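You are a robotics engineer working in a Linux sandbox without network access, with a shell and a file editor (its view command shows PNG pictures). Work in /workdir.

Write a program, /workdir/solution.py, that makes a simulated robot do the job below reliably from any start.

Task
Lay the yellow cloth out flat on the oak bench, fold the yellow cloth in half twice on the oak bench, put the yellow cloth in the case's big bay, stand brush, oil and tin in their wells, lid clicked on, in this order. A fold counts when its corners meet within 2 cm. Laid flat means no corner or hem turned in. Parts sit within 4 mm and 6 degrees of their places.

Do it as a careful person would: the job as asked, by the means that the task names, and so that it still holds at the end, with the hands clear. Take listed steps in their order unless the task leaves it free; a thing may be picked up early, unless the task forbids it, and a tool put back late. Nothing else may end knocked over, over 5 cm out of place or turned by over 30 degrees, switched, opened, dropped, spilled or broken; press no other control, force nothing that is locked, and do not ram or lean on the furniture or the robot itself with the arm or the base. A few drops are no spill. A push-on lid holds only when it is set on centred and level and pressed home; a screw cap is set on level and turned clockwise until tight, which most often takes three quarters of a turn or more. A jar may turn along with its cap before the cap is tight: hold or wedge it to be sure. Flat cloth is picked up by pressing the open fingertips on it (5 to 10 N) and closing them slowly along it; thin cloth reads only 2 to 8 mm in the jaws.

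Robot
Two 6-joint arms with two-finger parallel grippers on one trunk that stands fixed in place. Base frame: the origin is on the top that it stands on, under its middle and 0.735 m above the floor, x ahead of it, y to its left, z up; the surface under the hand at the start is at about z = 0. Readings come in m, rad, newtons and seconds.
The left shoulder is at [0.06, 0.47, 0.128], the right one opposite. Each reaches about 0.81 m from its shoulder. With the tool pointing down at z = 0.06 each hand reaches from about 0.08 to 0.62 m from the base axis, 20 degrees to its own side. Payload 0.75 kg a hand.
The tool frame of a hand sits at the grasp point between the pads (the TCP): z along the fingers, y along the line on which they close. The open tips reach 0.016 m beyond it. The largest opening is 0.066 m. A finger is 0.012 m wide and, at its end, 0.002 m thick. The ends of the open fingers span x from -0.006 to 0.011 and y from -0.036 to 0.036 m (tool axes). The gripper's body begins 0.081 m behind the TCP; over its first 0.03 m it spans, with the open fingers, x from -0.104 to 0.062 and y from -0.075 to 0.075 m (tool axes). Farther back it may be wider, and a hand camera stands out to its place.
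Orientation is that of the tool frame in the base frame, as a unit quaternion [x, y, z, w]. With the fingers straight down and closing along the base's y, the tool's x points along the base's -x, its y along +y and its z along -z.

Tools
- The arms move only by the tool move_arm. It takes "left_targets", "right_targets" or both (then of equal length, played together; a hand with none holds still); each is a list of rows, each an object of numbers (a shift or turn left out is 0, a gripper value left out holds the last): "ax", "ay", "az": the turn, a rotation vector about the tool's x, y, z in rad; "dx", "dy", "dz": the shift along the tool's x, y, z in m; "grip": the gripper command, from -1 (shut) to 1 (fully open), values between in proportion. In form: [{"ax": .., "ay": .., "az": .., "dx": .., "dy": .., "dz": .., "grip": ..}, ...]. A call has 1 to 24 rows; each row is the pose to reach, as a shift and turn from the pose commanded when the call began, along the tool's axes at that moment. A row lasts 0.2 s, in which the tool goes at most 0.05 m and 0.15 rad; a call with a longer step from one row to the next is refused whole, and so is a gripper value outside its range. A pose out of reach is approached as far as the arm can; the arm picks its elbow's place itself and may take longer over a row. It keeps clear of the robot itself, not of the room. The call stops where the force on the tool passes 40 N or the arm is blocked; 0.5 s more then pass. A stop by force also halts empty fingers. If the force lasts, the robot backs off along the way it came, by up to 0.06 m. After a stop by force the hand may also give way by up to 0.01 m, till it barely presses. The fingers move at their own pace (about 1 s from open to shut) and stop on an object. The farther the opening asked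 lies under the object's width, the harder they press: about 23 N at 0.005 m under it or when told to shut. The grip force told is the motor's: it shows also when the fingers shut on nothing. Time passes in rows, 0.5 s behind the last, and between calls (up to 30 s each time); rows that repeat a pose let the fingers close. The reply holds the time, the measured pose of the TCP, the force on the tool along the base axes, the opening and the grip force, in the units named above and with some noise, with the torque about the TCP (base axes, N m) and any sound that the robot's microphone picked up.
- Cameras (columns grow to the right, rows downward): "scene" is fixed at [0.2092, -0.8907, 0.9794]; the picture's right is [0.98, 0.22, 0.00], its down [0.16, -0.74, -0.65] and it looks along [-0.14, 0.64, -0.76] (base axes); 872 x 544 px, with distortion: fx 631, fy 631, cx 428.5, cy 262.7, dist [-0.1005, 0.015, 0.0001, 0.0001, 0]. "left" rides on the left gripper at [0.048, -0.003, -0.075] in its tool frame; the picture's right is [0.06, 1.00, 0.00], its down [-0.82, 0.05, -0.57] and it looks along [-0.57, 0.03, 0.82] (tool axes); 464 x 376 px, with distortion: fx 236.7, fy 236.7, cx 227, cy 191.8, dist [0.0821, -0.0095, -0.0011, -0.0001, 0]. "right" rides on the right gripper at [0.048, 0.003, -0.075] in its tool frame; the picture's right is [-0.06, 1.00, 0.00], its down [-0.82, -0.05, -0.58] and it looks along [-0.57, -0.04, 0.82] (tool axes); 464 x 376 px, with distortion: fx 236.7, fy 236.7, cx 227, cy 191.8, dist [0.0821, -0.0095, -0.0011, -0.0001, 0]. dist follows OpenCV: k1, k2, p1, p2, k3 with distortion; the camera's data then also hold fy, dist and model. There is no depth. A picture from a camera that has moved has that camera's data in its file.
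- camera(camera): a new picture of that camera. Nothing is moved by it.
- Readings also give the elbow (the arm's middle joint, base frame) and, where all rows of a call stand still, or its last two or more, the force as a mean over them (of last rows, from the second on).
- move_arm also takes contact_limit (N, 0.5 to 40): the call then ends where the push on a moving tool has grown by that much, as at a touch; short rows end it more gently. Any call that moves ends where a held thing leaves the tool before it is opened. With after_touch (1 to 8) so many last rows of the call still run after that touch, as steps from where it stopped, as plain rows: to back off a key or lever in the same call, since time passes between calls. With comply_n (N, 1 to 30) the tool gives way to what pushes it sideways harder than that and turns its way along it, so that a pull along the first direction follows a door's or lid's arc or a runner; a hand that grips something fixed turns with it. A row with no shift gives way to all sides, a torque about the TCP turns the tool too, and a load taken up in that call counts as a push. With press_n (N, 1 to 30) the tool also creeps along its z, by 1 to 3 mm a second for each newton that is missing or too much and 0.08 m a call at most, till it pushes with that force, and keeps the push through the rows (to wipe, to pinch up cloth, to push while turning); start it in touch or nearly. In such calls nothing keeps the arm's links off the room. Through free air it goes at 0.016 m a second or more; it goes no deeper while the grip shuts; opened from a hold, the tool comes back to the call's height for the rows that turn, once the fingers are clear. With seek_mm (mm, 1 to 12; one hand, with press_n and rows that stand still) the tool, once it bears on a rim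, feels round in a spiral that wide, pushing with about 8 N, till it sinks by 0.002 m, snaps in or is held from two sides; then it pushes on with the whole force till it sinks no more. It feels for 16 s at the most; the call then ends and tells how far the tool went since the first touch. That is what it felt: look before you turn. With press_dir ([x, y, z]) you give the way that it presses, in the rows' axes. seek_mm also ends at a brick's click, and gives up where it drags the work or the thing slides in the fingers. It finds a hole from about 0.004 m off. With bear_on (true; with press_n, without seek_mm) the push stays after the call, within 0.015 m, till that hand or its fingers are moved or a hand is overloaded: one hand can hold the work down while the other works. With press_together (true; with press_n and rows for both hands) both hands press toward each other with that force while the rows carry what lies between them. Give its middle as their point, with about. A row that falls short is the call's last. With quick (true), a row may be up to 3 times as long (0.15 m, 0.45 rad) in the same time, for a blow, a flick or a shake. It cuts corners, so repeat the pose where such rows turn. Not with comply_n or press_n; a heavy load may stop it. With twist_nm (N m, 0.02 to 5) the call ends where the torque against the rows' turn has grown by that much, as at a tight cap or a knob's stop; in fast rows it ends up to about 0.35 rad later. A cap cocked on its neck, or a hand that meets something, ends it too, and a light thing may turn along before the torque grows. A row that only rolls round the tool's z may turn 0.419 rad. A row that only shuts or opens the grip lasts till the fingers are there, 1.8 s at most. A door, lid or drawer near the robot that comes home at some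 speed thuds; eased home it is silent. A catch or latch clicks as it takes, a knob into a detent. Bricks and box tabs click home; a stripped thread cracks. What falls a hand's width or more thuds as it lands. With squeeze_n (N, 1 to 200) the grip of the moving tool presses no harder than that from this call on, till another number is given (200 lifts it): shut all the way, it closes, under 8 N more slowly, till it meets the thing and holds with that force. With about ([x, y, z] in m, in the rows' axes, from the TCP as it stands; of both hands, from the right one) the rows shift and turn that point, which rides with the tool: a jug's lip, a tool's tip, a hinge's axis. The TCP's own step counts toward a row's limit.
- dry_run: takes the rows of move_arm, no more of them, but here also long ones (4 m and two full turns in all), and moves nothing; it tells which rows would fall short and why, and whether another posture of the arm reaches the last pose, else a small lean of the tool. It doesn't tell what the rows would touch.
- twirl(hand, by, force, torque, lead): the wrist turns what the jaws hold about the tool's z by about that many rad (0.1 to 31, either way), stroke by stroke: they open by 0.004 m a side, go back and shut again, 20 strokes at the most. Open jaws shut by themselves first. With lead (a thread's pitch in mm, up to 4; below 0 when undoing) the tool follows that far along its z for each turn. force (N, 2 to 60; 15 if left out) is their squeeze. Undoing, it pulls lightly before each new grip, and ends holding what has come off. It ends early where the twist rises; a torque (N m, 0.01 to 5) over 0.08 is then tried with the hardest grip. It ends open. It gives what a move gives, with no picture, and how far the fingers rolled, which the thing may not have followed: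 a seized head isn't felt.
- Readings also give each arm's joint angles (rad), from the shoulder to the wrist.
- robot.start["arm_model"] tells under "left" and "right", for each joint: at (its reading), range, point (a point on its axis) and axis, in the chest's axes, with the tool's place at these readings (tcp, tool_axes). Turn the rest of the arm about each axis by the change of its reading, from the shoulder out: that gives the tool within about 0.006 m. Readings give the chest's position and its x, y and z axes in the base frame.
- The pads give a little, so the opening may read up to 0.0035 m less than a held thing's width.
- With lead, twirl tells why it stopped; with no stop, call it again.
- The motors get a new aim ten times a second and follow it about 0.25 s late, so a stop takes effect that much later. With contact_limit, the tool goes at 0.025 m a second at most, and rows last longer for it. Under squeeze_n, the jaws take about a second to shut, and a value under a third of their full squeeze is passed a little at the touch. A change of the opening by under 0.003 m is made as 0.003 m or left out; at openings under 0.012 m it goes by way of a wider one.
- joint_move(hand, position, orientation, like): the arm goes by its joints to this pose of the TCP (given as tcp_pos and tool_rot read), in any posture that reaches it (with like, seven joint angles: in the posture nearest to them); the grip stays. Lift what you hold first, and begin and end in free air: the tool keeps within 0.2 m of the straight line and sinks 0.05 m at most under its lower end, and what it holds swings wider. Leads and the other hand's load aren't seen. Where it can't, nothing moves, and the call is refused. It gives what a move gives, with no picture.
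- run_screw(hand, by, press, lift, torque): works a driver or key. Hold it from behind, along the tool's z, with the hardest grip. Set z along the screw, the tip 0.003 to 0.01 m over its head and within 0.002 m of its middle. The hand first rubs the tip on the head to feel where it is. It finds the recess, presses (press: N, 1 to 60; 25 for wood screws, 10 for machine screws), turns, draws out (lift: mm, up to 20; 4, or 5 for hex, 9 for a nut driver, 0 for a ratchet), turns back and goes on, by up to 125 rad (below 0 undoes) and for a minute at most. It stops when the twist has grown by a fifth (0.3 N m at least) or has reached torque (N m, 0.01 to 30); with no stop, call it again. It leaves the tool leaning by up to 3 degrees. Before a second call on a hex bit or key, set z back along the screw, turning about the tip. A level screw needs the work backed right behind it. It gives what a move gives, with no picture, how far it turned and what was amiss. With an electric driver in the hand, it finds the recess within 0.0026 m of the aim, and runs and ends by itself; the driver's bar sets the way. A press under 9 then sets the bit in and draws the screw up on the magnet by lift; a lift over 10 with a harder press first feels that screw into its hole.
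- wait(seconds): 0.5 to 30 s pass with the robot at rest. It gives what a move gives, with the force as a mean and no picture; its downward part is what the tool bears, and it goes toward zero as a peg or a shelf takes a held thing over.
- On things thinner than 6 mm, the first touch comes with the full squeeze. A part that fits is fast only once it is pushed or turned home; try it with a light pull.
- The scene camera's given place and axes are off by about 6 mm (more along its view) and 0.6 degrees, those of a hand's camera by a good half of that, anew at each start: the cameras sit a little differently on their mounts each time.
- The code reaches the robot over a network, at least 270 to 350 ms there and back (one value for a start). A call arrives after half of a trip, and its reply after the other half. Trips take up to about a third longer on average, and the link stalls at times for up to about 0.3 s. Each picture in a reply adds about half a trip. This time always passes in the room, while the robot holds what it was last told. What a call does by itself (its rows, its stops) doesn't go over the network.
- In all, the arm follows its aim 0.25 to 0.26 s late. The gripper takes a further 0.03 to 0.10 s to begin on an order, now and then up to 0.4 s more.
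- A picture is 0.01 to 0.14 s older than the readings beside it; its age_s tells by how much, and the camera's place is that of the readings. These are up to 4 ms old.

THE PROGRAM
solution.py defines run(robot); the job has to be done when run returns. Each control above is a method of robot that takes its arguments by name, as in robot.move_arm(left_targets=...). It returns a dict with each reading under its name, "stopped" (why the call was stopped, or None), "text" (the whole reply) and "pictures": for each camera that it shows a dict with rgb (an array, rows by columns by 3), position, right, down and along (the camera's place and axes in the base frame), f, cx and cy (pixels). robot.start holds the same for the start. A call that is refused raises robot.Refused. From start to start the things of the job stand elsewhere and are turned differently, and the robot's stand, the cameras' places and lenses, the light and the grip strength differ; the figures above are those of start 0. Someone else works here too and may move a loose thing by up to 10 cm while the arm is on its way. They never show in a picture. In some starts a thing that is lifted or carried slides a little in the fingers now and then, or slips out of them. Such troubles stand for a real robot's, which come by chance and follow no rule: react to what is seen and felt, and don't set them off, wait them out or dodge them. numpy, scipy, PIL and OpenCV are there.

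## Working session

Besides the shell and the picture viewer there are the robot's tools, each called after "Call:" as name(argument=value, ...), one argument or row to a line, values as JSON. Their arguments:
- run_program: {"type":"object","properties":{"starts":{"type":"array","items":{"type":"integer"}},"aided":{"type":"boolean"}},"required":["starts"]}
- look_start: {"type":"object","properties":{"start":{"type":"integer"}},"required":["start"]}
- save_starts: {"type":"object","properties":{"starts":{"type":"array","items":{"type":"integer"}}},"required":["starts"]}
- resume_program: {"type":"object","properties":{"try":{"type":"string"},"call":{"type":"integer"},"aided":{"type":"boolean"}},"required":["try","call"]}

Start 0 reads:
clock: 0.0
left_tcp_pos: [0.3286, 0.2594, 0.2596]
left_tool_rot: [0.0, 1.0, 0.003, -0.004]
left_force: [-0.3, -0.4, 0.2]
left_wrist_torque: [0.0, 0.01, -0.02]
left_opening: 0.0661
left_grip_force: 0.1
left_joint angles: [0.665, -0.049, 0.0, 1.524, 0.0, 1.679, 0.663]
left_elbow: [0.0952, 0.4421, 0.4311]
right_tcp_pos: [0.3962, -0.4695, 0.2547]
right_tool_rot: [-0.003, 1.0, -0.001, -0.004]
right_force: [-0.9, -0.4, -0.3]
right_wrist_torque: [0.03, -0.02, 0.01]
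right_opening: 0.0661
right_grip_force: 0.1
right_joint angles: [0.003, -0.068, 0.0, 1.562, -0.002, 1.658, -0.002]
right_elbow: [0.099, -0.4701, 0.4308]
chest position: [0.0001, 0.0, 0.1279]
chest axes: [[1.0, 0.0, 0.0], [0.0, 1.0, 0.0], [0.0, 0.0, 1.0]]
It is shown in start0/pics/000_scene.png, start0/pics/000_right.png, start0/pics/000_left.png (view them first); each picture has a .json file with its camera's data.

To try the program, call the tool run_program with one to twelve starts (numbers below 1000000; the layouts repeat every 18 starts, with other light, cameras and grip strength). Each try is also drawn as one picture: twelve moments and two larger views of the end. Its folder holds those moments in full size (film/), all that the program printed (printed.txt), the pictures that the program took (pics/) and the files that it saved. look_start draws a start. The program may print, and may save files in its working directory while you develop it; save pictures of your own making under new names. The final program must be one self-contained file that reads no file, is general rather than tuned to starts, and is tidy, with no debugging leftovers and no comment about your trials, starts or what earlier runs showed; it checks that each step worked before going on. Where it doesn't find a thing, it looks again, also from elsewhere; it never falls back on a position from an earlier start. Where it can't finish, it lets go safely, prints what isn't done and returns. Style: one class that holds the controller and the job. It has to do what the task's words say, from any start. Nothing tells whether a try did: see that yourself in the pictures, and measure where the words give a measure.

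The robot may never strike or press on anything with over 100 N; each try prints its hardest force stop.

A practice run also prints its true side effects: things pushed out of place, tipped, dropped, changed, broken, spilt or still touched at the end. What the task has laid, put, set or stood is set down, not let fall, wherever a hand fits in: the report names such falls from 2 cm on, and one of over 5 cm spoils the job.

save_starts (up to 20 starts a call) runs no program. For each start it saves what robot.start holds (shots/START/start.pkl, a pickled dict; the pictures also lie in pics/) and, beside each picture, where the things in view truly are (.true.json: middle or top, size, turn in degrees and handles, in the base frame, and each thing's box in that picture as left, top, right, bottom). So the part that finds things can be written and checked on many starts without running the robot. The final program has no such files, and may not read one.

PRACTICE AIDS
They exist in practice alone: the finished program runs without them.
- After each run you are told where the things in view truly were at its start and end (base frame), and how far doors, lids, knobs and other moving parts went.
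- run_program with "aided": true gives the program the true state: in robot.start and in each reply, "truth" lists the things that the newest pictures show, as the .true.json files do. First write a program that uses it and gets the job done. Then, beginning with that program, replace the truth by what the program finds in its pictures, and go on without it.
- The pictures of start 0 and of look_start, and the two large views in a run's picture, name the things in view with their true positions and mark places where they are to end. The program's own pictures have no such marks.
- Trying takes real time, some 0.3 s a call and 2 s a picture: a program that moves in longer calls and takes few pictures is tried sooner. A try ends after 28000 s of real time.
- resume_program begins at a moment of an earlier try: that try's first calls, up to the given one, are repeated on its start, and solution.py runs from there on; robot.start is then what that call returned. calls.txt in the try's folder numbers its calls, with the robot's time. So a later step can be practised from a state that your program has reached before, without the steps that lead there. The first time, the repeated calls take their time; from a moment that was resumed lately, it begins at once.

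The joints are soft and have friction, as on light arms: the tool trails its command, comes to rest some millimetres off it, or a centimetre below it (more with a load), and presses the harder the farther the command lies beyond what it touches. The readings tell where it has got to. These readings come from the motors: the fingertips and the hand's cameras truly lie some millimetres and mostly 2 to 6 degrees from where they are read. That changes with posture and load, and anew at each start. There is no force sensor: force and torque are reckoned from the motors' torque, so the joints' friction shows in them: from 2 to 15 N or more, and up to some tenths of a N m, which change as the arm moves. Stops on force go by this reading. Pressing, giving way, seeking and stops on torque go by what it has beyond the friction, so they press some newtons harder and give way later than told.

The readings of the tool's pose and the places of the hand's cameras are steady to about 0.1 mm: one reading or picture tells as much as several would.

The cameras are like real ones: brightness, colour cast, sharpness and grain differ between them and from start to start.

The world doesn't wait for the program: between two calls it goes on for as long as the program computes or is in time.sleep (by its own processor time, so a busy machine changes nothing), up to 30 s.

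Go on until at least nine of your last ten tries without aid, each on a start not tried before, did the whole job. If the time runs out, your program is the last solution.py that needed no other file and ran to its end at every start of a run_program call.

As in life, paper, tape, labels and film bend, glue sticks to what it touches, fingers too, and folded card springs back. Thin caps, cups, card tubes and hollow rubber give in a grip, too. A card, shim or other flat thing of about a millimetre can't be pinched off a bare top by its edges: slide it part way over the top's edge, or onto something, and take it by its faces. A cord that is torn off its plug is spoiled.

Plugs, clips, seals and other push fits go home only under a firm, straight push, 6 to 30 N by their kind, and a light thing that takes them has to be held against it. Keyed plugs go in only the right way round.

```bash
cd /workdir; ls -laR . | head -50; cat start0/pics/*.json; nproc; free -g; python3 -c "import cv2, scipy, numpy; print(cv2.__version__, scipy.__version__, numpy.__version__)"; pip list 2>/dev/null
```

```text
.:
total 16
drwxr-xr-x  4 agent agent 4096 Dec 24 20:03 .
drwxr-xr-x 22 root  root  4096 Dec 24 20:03 ..
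drwxr-xr-x  2 agent agent 4096 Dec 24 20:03 pics
drwxr-xr-x  3 agent agent 4096 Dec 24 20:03 start0

./pics:
total 8
drwxr-xr-x 2 agent agent 4096 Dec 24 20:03 .
drwxr-xr-x 4 agent agent 4096 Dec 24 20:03 ..

./start0:
total 12
drwxr-xr-x 3 agent agent 4096 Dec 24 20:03 .
drwxr-xr-x 4 agent agent 4096 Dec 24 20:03 ..
drwxr-xr-x 2 agent agent 4096 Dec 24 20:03 pics

./start0/pics:
total 1132
drwxr-xr-x 2 agent agent   4096 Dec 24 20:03 .
drwxr-xr-x 3 agent agent   4096 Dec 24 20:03 ..
-rw-r--r-- 1 agent agent    278 Jan  1  1970 000_left.json
-rw-r--r-- 1 agent agent 223717 Jan  1  1970 000_left.png
-rw-r--r-- 1 agent agent    278 Jan  1  1970 000_right.json
-rw-r--r-- 1 agent agent 213555 Jan  1  1970 000_right.png
-rw-r--r-- 1 agent agent    275 Jan  1  1970 000_scene.json
-rw-r--r-- 1 agent agent 694236 Jan  1  1970 000_scene.png
{"position": [0.2814, 0.2565, 0.3355], "right": [-0.0594, 0.9982, 0.0091], "down": [0.8202, 0.0436, 0.5705], "along": [0.5691, 0.0414, -0.8213], "f": 236.7, "cx": 227.0, "cy": 191.8, "fy": 236.7, "dist": [0.0821, -0.0095, -0.0011, -0.0001, 0], "model": "radial", "age_s": 0.078}{"position": [0.3485, -0.4667, 0.3299], "right": [0.0552, 0.9985, -0.0007], "down": [0.821, -0.045, 0.5691], "along": [0.5683, -0.032, -0.8223], "f": 236.7, "cx": 227.0, "cy": 191.8, "fy": 236.7, "dist": [0.0821, -0.0095, -0.0011, -0.0001, 0], "model": "radial", "age_s": 0.086}{"position": [0.2092, -0.8907, 0.9794], "right": [0.9764, 0.2161, 0.0], "down": [0.1642, -0.7416, -0.6505], "along": [-0.1406, 0.6351, -0.7595], "f": 631.0, "cx": 428.5, "cy": 262.7, "fy": 631.0, "dist": [-0.1005, 0.015, 0.0001, 0.0001, 0], "model": "radial", "age_s": 0.102}2
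               total        used        free      shared  buff/cache   available
Mem:               3           0           3           0           0           3
Swap:              0           0           0
4.12.0 1.16.1 2.3.5
```

View /workdir/start0/pics/000_scene.png

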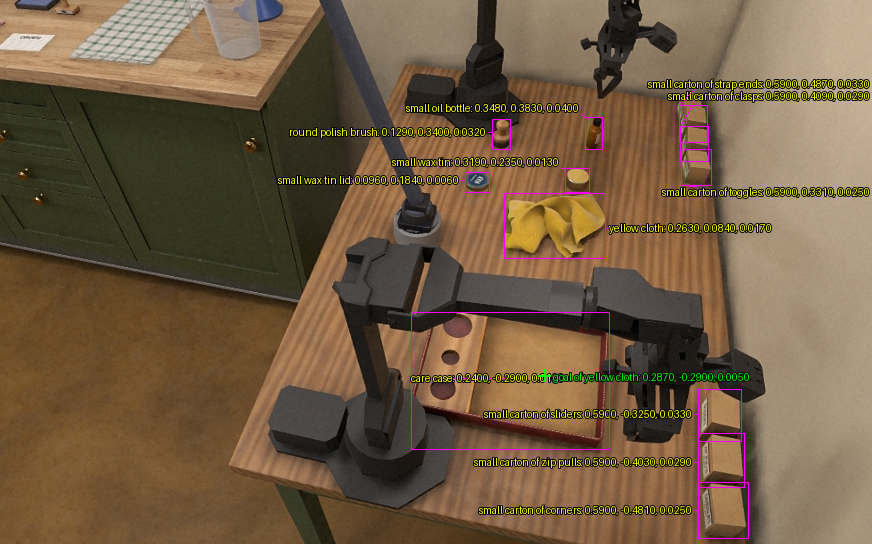

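View /workdir/start0/pics/000_right.png

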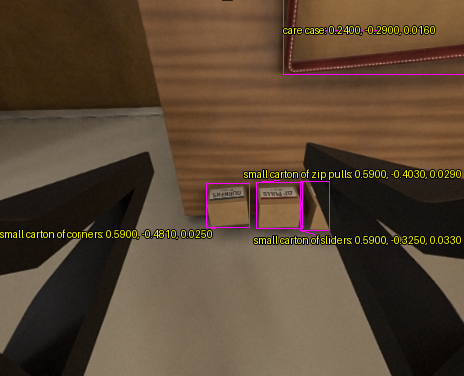

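View /workdir/start0/pics/000_left.png

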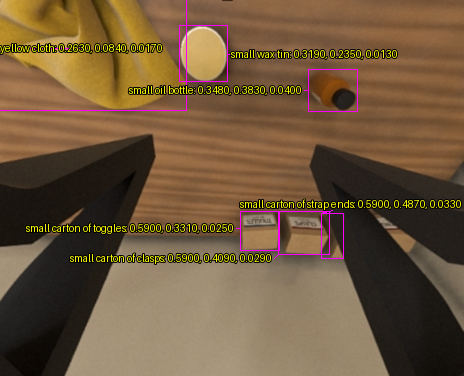

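Call:
save_starts(
  starts=[0,1,2,3,4,5,6,7,8,9,10,11,12,13,14,15,16,17],
)

```text
shots/0: start.pkl, pics/000_scene.true.json, pics/000_right.true.json, pics/000_left.true.json
shots/1: start.pkl, pics/000_scene.true.json, pics/000_right.true.json, pics/000_left.true.json
shots/2: start.pkl, pics/000_scene.true.json, pics/000_right.true.json, pics/000_left.true.json
shots/3: start.pkl, pics/000_scene.true.json, pics/000_right.true.json, pics/000_left.true.json
shots/4: start.pkl, pics/000_scene.true.json, pics/000_right.true.json, pics/000_left.true.json
shots/5: start.pkl, pics/000_scene.true.json, pics/000_right.true.json, pics/000_left.true.json
shots/6: start.pkl, pics/000_scene.true.json, pics/000_right.true.json, pics/000_left.true.json
shots/7: start.pkl, pics/000_scene.true.json, pics/000_right.true.json, pics/000_left.true.json
shots/8: start.pkl, pics/000_scene.true.json, pics/000_right.true.json, pics/000_left.true.json
shots/9: start.pkl, pics/000_scene.true.json, pics/000_right.true.json, pics/000_left.true.json
shots/10: start.pkl, pics/000_scene.true.json, pics/000_right.true.json, pics/000_left.true.json
shots/11: start.pkl, pics/000_scene.true.json, pics/000_right.true.json, pics/000_left.true.json
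shots/12: start.pkl, pics/000_scene.true.json, pics/000_right.true.json, pics/000_left.true.json
shots/13: start.pkl, pics/000_scene.true.json, pics/000_right.true.json, pics/000_left.true.json
shots/14: start.pkl, pics/000_scene.true.json, pics/000_right.true.json, pics/000_left.true.json
shots/15: start.pkl, pics/000_scene.true.json, pics/000_right.true.json, pics/000_left.true.json
shots/16: start.pkl, pics/000_scene.true.json, pics/000_right.true.json, pics/000_left.true.json
shots/17: start.pkl, pics/000_scene.true.json, pics/000_right.true.json, pics/000_left.true.json
```

```bash
cd /workdir; ls -R shots/0; cat shots/0/pics/000_scene.true.json; python3 -c "
import pickle,pprint
d=pickle.load(open('shots/0/start.pkl','rb'))
for k,v in d.items():
    if k=='pictures':
        for c,p in v.items(): print(c,{a:(b if a!='rgb' else b.shape) for a,b in p.items()})
    else: print(k, v)
"
```

```text
shots/0:
pics
start.pkl

shots/0/pics:
000_left.json
000_left.png
000_left.true.json
000_right.json
000_right.png
000_right.true.json
000_scene.json
000_scene.png
000_scene.true.json
{"time_s": 0.0, "things": [{"name": "yellow cloth", "centre": [0.263, 0.084, 0.017], "corners": [[0.189, -0.002, 0.006], [0.386, 0.112, 0.013], [0.354, 0.211, 0.001], [0.179, 0.13, 0.013]], "top_z": 0.061, "own_corners": [[0.242, 0.12, 0.005], [0.179, 0.042, 0.001], [0.315, 0.001, 0.001], [0.354, 0.211, 0.001]], "lies_open": 0.3, "box": [504, 193, 605, 258]}, {"name": "oak bench", "top": [0.225, 0.035, 0.0], "size": [1.18, 0.8], "yaw": -90.0}, {"name": "case's big bay", "top": [0.287, -0.29, 0.005], "size": [0.22, 0.214], "yaw": -90.0}, {"name": "small wax tin", "centre": [0.319, 0.235, 0.013], "size": [0.052, 0.052, 0.025], "yaw": 169.0, "tilt": 0, "foot_top_z": [0.0, 0.025], "box": [565, 168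, 589, 192]}, {"name": "small oil bottle", "centre": [0.348, 0.383, 0.04], "size": [0.03, 0.03, 0.08], "yaw": 137.0, "tilt": 0, "foot_top_z": [0.0, 0.08], "box": [585, 117, 602, 149]}, {"name": "round polish brush", "centre": [0.129, 0.34, 0.032], "size": [0.042, 0.042, 0.064], "yaw": -48.0, "tilt": 0, "foot_top_z": [0.0, 0.064], "box": [492, 119, 510, 149]}, {"name": "small wax tin lid", "centre": [0.096, 0.184, 0.006], "size": [0.057, 0.056, 0.012], "yaw": 71.0, "tilt": 0, "foot_top_z": [0.0, 0.012], "box": [465, 172, 489, 192]}, {"name": "small carton of corners", "centre": [0.59, -0.481, 0.025], "size": [0.062, 0.046, 0.05], "yaw": -86.0, "tilt": 0, "foot_top_z": [0.0, 0.05], "box": [698, 482, 748, 538]}, {"name": "small carton of zip pulls", "centre": [0.59, -0.403, 0.029], "size": [0.062, 0.046, 0.058], "yaw": -90.0, "tilt": 0, "foot_top_z": [0.0, 0.058], "box": [698, 433, 744, 487]}, {"name": "small carton of sliders", "centre": [0.59, -0.325, 0.033], "size": [0.062, 0.046, 0.066], "yaw": -93.0, "tilt": 0, "foot_top_z": [0.0, 0.066], "box": [698, 389, 741, 441]}, {"name": "care case", "centre": [0.24, -0.29, 0.016], "size": [0.232, 0.32, 0.032], "yaw": -90.0, "tilt": 0, "foot_top_z": [0.0, 0.032], "box": [411, 312, 609, 449]}, {"name": "small carton of toggles", "centre": [0.59, 0.331, 0.025], "size": [0.062, 0.046, 0.05], "yaw": -85.0, "tilt": 0, "foot_top_z": [0.0, 0.05], "box": [681, 149, 711, 185]}, {"name": "small carton of clasps", "centre": [0.59, 0.409, 0.029], "size": [0.062, 0.046, 0.058], "yaw": -93.0, "tilt": 0, "foot_top_z": [0.0, 0.058], "box": [680, 126, 708, 161]}, {"name": "small carton of strap ends", "centre": [0.59, 0.487, 0.033], "size": [0.062, 0.046, 0.066], "yaw": -91.0, "tilt": 0, "foot_top_z": [0.0, 0.066], "box": [679, 105, 707, 142]}]}stopped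 None
text clock: 0.0
left_tcp_pos: [0.3286, 0.2594, 0.2596]
left_tool_rot: [0.0, 1.0, 0.003, -0.004]
left_force: [-0.3, -0.4, 0.2]
left_wrist_torque: [0.0, 0.01, -0.02]
left_opening: 0.0661
left_grip_force: 0.1
left_joint angles: [0.665, -0.049, 0.0, 1.524, 0.0, 1.679, 0.663]
left_elbow: [0.0952, 0.4421, 0.4311]
right_tcp_pos: [0.3962, -0.4695, 0.2547]
right_tool_rot: [-0.003, 1.0, -0.001, -0.004]
right_force: [-0.9, -0.4, -0.3]
right_wrist_torque: [0.03, -0.02, 0.01]
right_opening: 0.0661
right_grip_force: 0.1
right_joint angles: [0.003, -0.068, 0.0, 1.562, -0.002, 1.658, -0.002]
right_elbow: [0.099, -0.4701, 0.4308]
chest position: [0.0001, 0.0, 0.1279]
chest axes: [[1.0, 0.0, 0.0], [0.0, 1.0, 0.0], [0.0, 0.0, 1.0]]
clock 0.0
left_tcp_pos [0.3286, 0.2594, 0.2596]
left_tool_rot [0.0, 1.0, 0.003, -0.004]
left_force [-0.3, -0.4, 0.2]
left_wrist_torque [0.0, 0.01, -0.02]
left_opening 0.0661
left_grip_force 0.1
left_joint angles [0.665, -0.049, 0.0, 1.524, 0.0, 1.679, 0.663]
left_elbow [0.0952, 0.4421, 0.4311]
right_tcp_pos [0.3962, -0.4695, 0.2547]
right_tool_rot [-0.003, 1.0, -0.001, -0.004]
right_force [-0.9, -0.4, -0.3]
right_wrist_torque [0.03, -0.02, 0.01]
right_opening 0.0661
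right_grip_force 0.1
right_joint angles [0.003, -0.068, 0.0, 1.562, -0.002, 1.658, -0.002]
right_elbow [0.099, -0.4701, 0.4308]
chest position [0.0001, 0.0, 0.1279]
chest axes [[1.0, 0.0, 0.0], [0.0, 1.0, 0.0], [0.0, 0.0, 1.0]]
scene {'position': array([ 0.2092, -0.8907,  0.9794]), 'right': array([0.9764, 0.2161, 0.    ]), 'down': array([ 0.1642, -0.7416, -0.6505]), 'along': array([-0.1406,  0.6351, -0.7595]), 'f': 631.0, 'cx': 428.5, 'cy': 262.7, 'fy': 631.0, 'dist': array([-1.005e-01,  1.500e-02,  1.000e-04,  1.000e-04,  0.000e+00]), 'model': 'radial', 'age_s': 0.102, 'rgb': (544, 872, 3)}
right {'position': array([ 0.3485, -0.4667,  0.3299]), 'right': array([ 5.520e-02,  9.985e-01, -7.000e-04]), 'down': array([ 0.821 , -0.045 ,  0.5691]), 'along': array([ 0.5683, -0.032 , -0.8223]), 'f': 236.7, 'cx': 227.0, 'cy': 191.8, 'fy': 236.7, 'dist': array([ 0.0821, -0.0095, -0.0011, -0.0001,  0.    ]), 'model': 'radial', 'age_s': 0.086, 'rgb': (376, 464, 3)}
left {'position': array([0.2814, 0.2565, 0.3355]), 'right': array([-0.0594,  0.9982,  0.0091]), 'down': array([0.8202, 0.0436, 0.5705]), 'along': array([ 0.5691,  0.0414, -0.8213]), 'f': 236.7, 'cx': 227.0, 'cy': 191.8, 'fy': 236.7, 'dist': array([ 0.0821, -0.0095, -0.0011, -0.0001,  0.    ]), 'model': 'radial', 'age_s': 0.078, 'rgb': (376, 464, 3)}
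arm_model {'left': {'at': [0.6648, -0.04887, 0.0, 1.52297, -0.00035, 1.67831, 0.66357], 'range': [[-3.05433, 3.05433], [-1.81514, 1.22173], [0.0, 0.0], [0.03491, 3.10669], [-3.05433, 3.05433], [-1.8326, 2.19911], [-3.05433, 3.05433]], 'point': [[0.06, 0.47, -0.048], [0.06, 0.47, 0.0], [0.06, 0.47, 0.0], [0.0953, 0.4423, 0.3026], [0.252, 0.3195, 0.3219], [0.3303, 0.2581, 0.3315], [0.3295, 0.2589, 0.2268]], 'axis': [[0.0, 0.0, -1.0], [0.6169, 0.7871, 0.0], [0.0, 0.0, 0.0], [0.6169, 0.7871, 0.0], [-0.7834, 0.614, -0.0965], [0.6168, 0.7871, 0.0004], [0.0083, -0.007, 0.9999]], 'slides': [False, False, False, False, False, False, False], 'tcp': [0.3287, 0.2595, 0.1318], 'tool_axes': [[-1.0, 0.0003, 0.0075], [0.0004, 1.0, 0.007], [-0.0075, 0.007, -0.9999]]}, 'right': {'at': [0.00279, -0.06877, 0.0, 1.56224, -0.00209, 1.65736, -0.00244], 'range': [[-3.05433, 3.05433], [-1.81514, 1.22173], [0.0, 0.0], [0.03491, 3.10669], [-3.05433, 3.05433], [-1.8326, 2.19911], [-3.05433, 3.05433]], 'point': [[0.06, -0.47, -0.048], [0.06, -0.47, 0.0], [0.06, -0.47, 0.0], [0.0988, -0.4699, 0.3034], [0.2982, -0.4693, 0.3189], [0.3979, -0.469, 0.3266], [0.397, -0.4693, 0.2218]], 'axis': [[0.0, 0.0, 1.0], [-0.0029, 1.0, 0.0], [0.0, 0.0, 0.0], [-0.0029, 1.0, 0.0], [0.997, 0.0029, 0.0772], [-0.0027, 1.0, -0.0021], [-0.0092, -0.0022, -1.0]], 'slides': [False, False, False, False, False, False, False], 'tcp': [0.3962, -0.4695, 0.1269], 'tool_axes': [[-1.0, -0.0044, 0.0084], [-0.0044, 1.0, -0.0021], [-0.0084, -0.0022, -1.0]]}}
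```

```bash
cd /workdir; mkdir -p tmp; python3 -c "
import cv2,numpy as np
for g in range(3):
    ims=[cv2.imread(f'shots/{i}/pics/000_scene.png') for i in range(g*6,g*6+6)]
    for j,im in enumerate(ims): cv2.putText(im,str(g*6+j),(10,40),0,1.2,(0,0,255),2)
    cv2.imwrite(f'tmp/m{g}.png',np.vstack([np.hstack(ims[0:2]),np.hstack(ims[2:4]),np.hstack(ims[4:6])]))
"
```

```text
(no output)
```

View /workdir/tmp/m0.png

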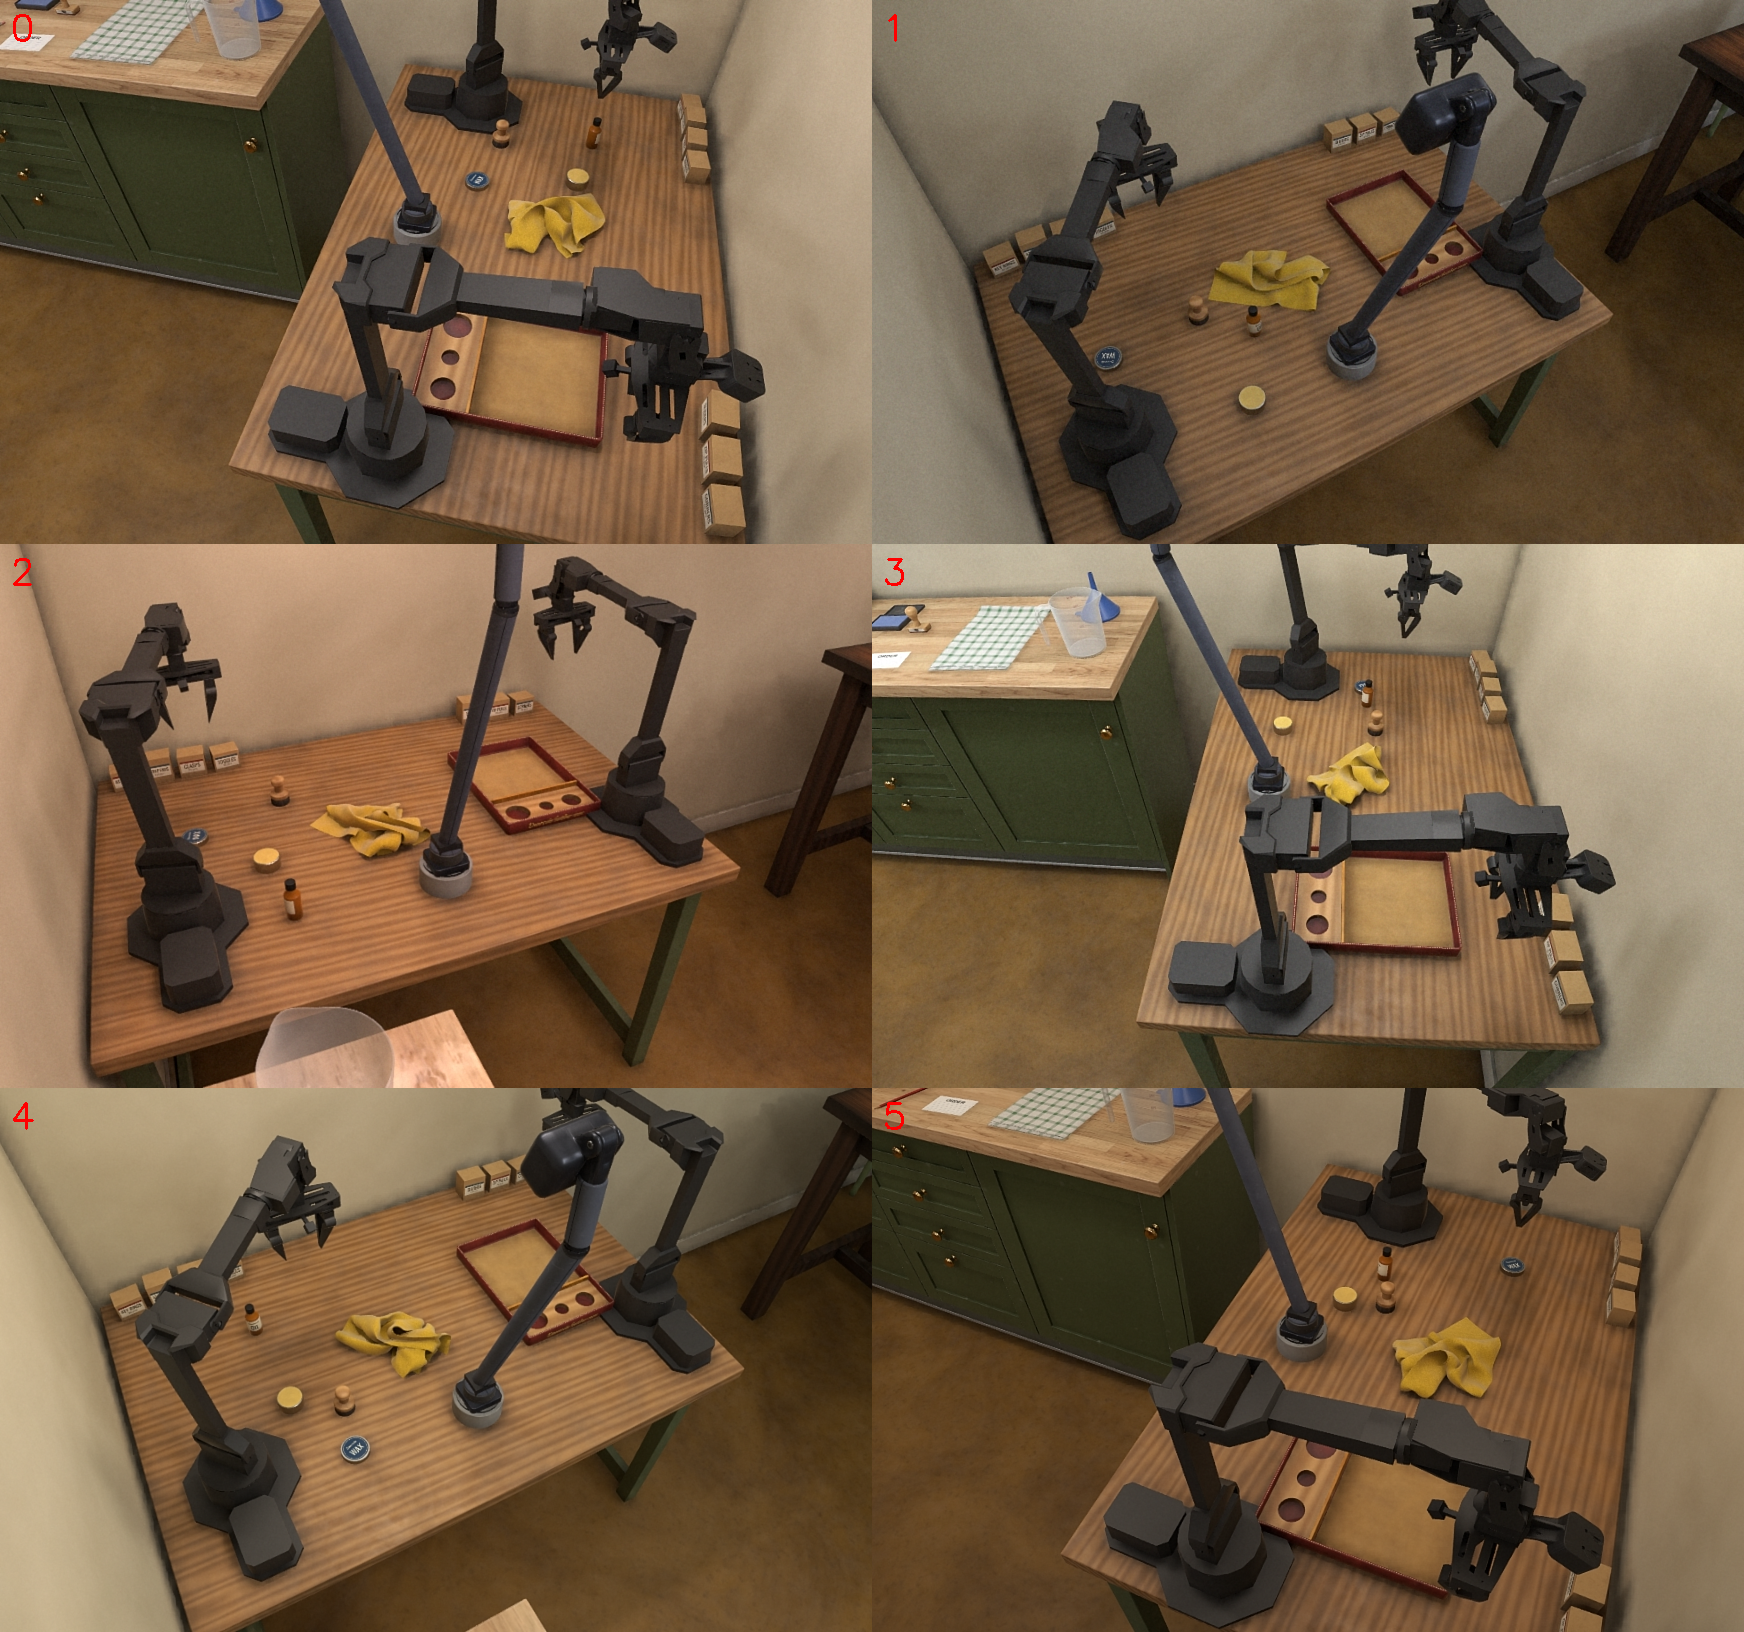

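View /workdir/tmp/m1.png

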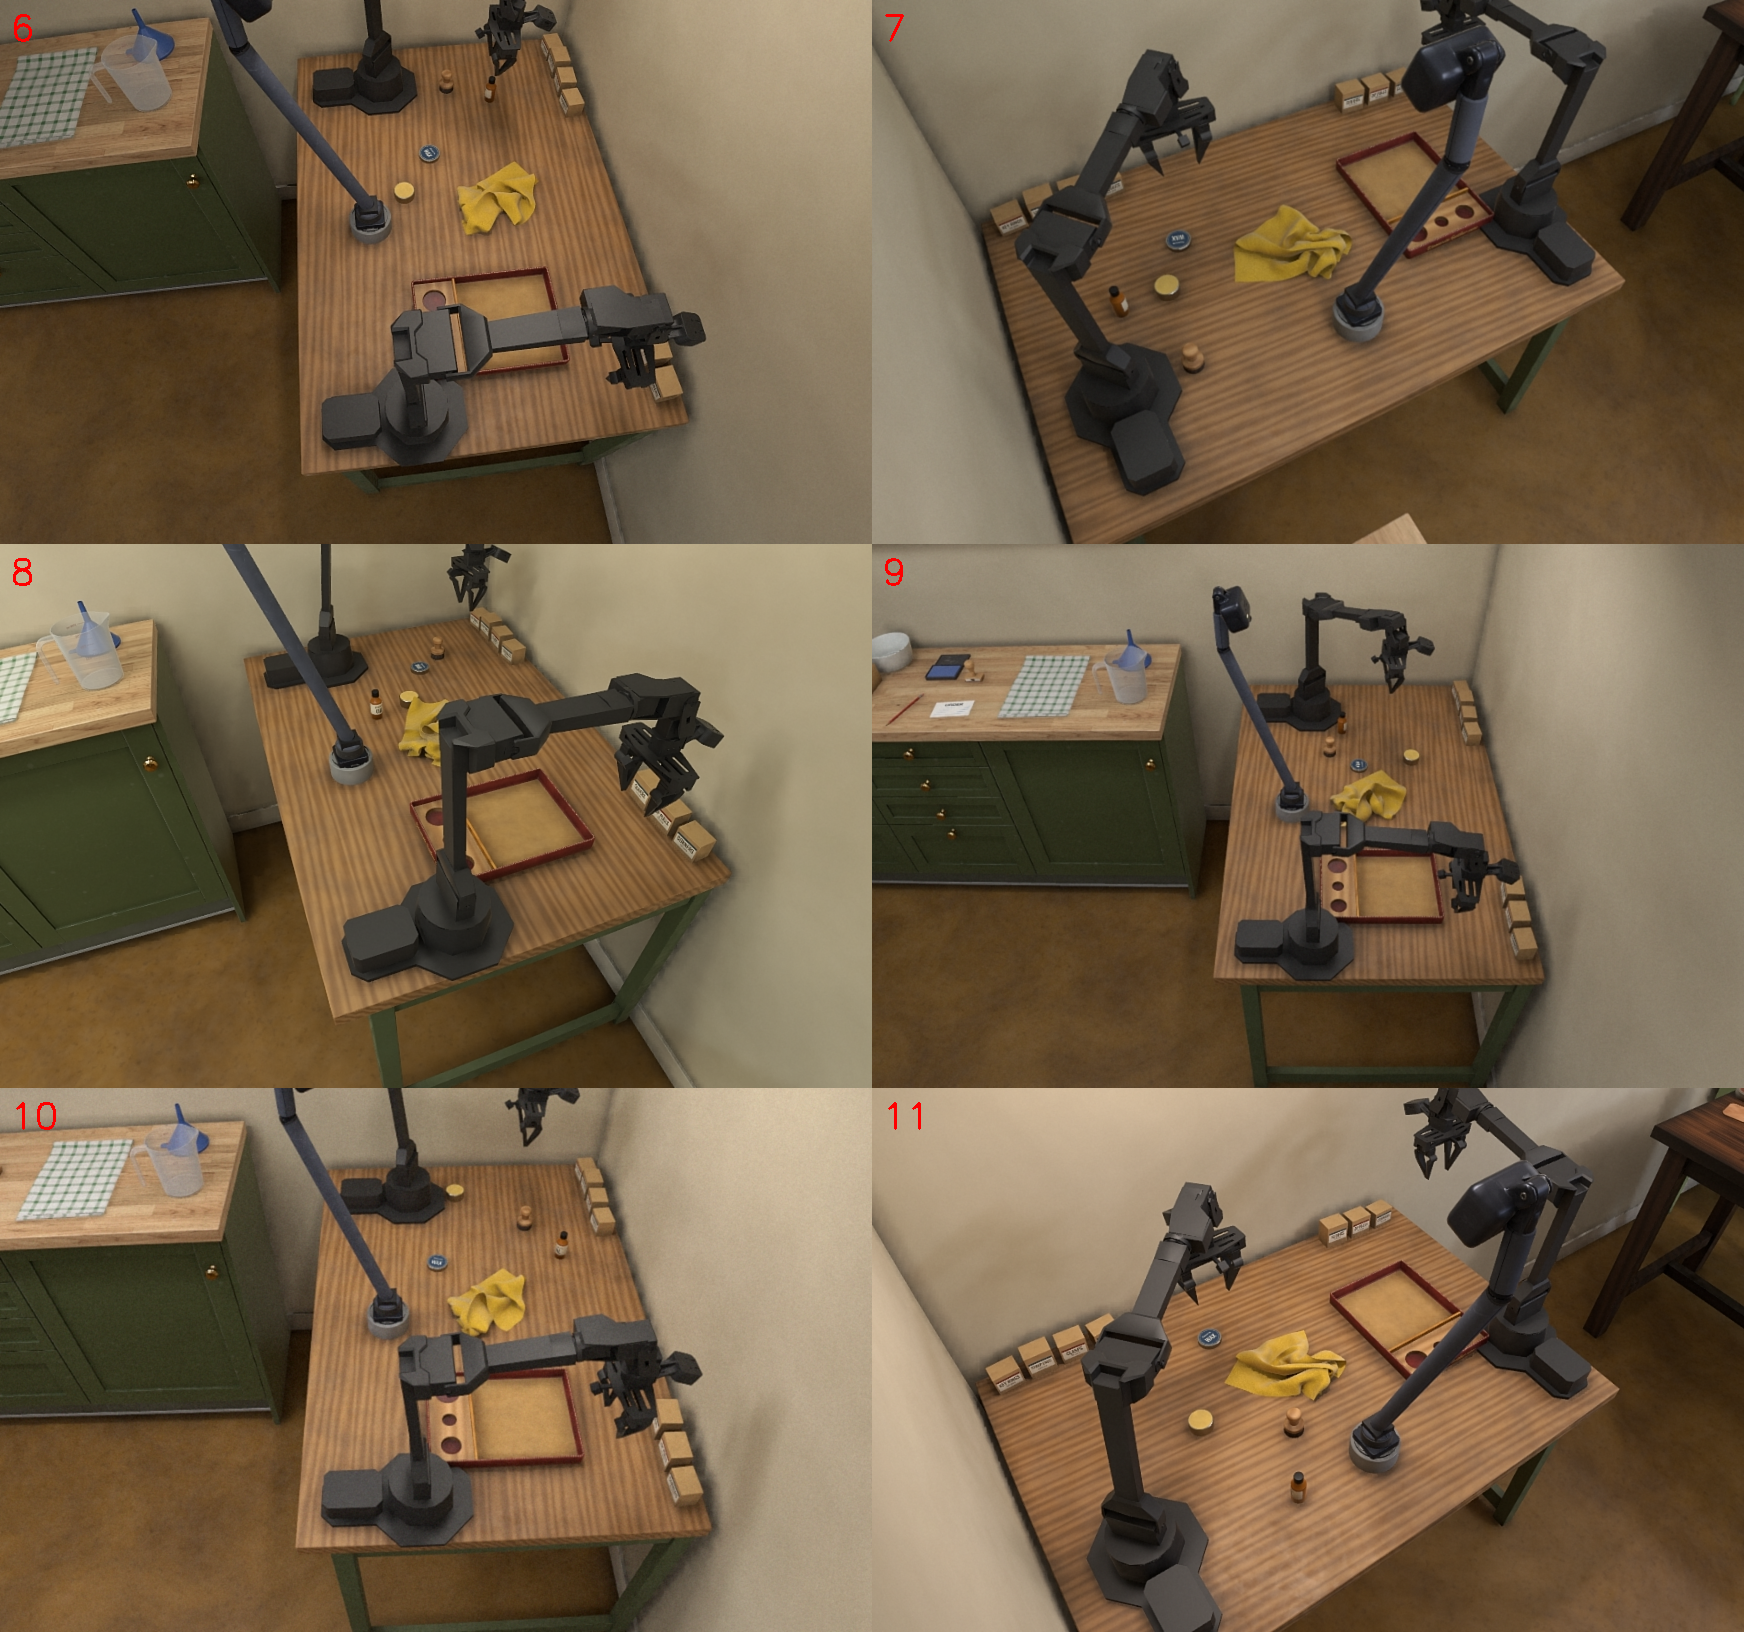

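View /workdir/tmp/m2.png

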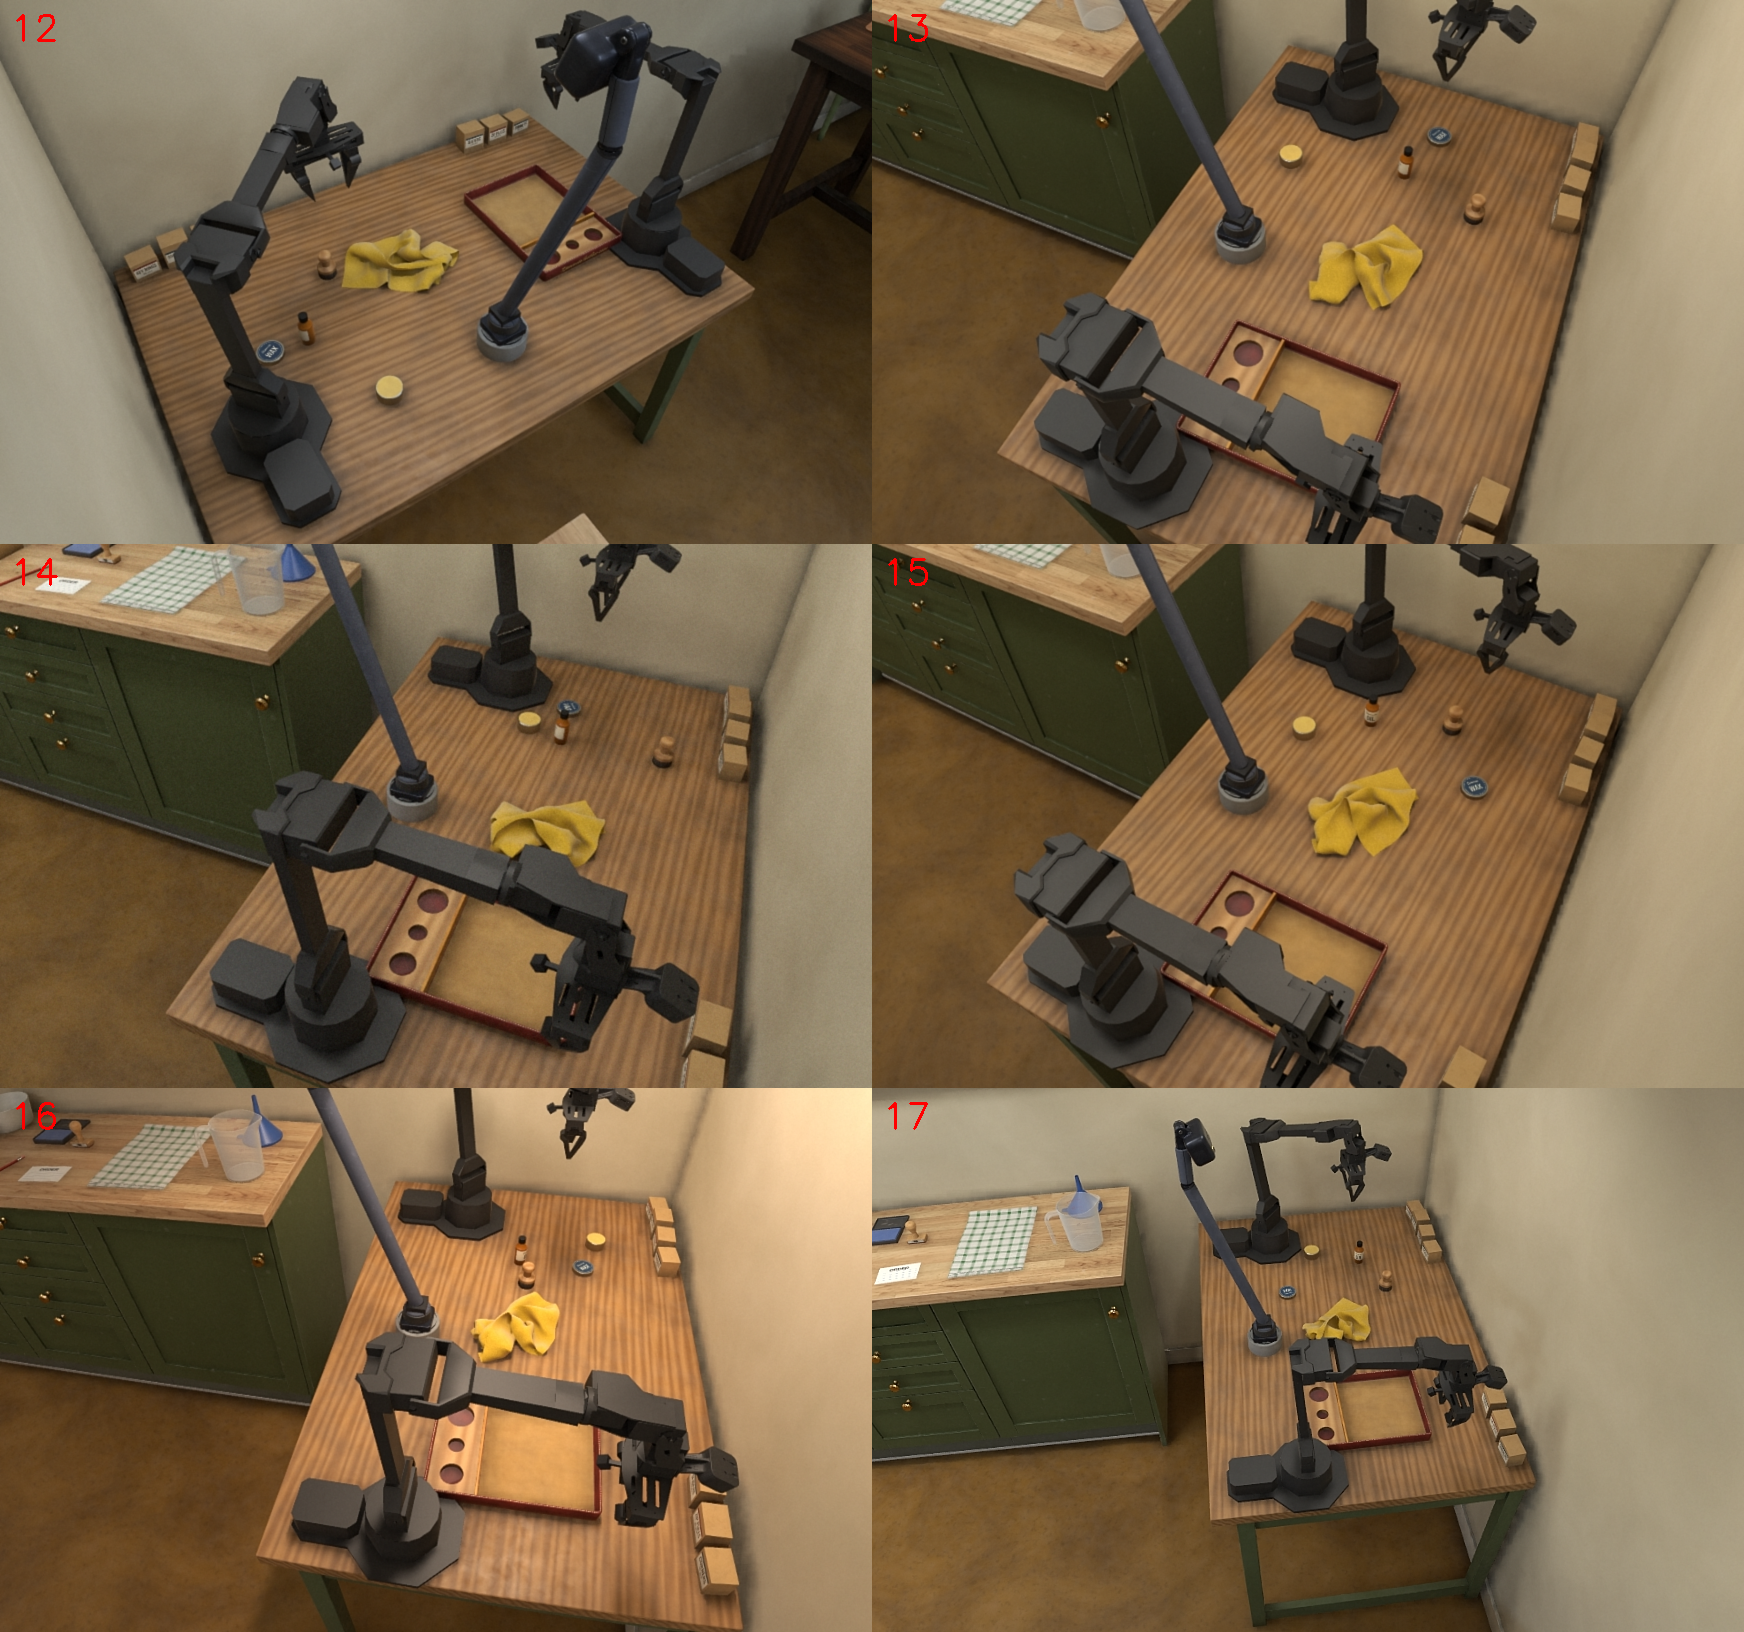

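```bash
cd /workdir; python3 -c "
import json,pickle
for i in range(18):
    t=json.load(open(f'shots/{i}/pics/000_scene.true.json'))['things']
    d=pickle.load(open(f'shots/{i}/start.pkl','rb'))
    print('---',i, d['left_tcp_pos'],d['right_tcp_pos'], d['scene']['position'], d['arm_model']['left']['point'][1])
    for x in t:
        if 'carton' in x['name']: continue
        if 'cloth' in x['name']: print('  cloth',x['centre'],x['top_z'],x['lies_open'],x['own_corners'])
        else: print('  ',x['name'][-10:],x.get('centre',x.get('top')),x['size'],x['yaw'],end=';')
    print()
"
```

```text
Traceback (most recent call last):
  File "<string>", line 6, in <module>
    print('---',i, d['left_tcp_pos'],d['right_tcp_pos'], d['scene']['position'], d['arm_model']['left']['point'][1])
                                                         ~^^^^^^^^^
KeyError: 'scene'
```

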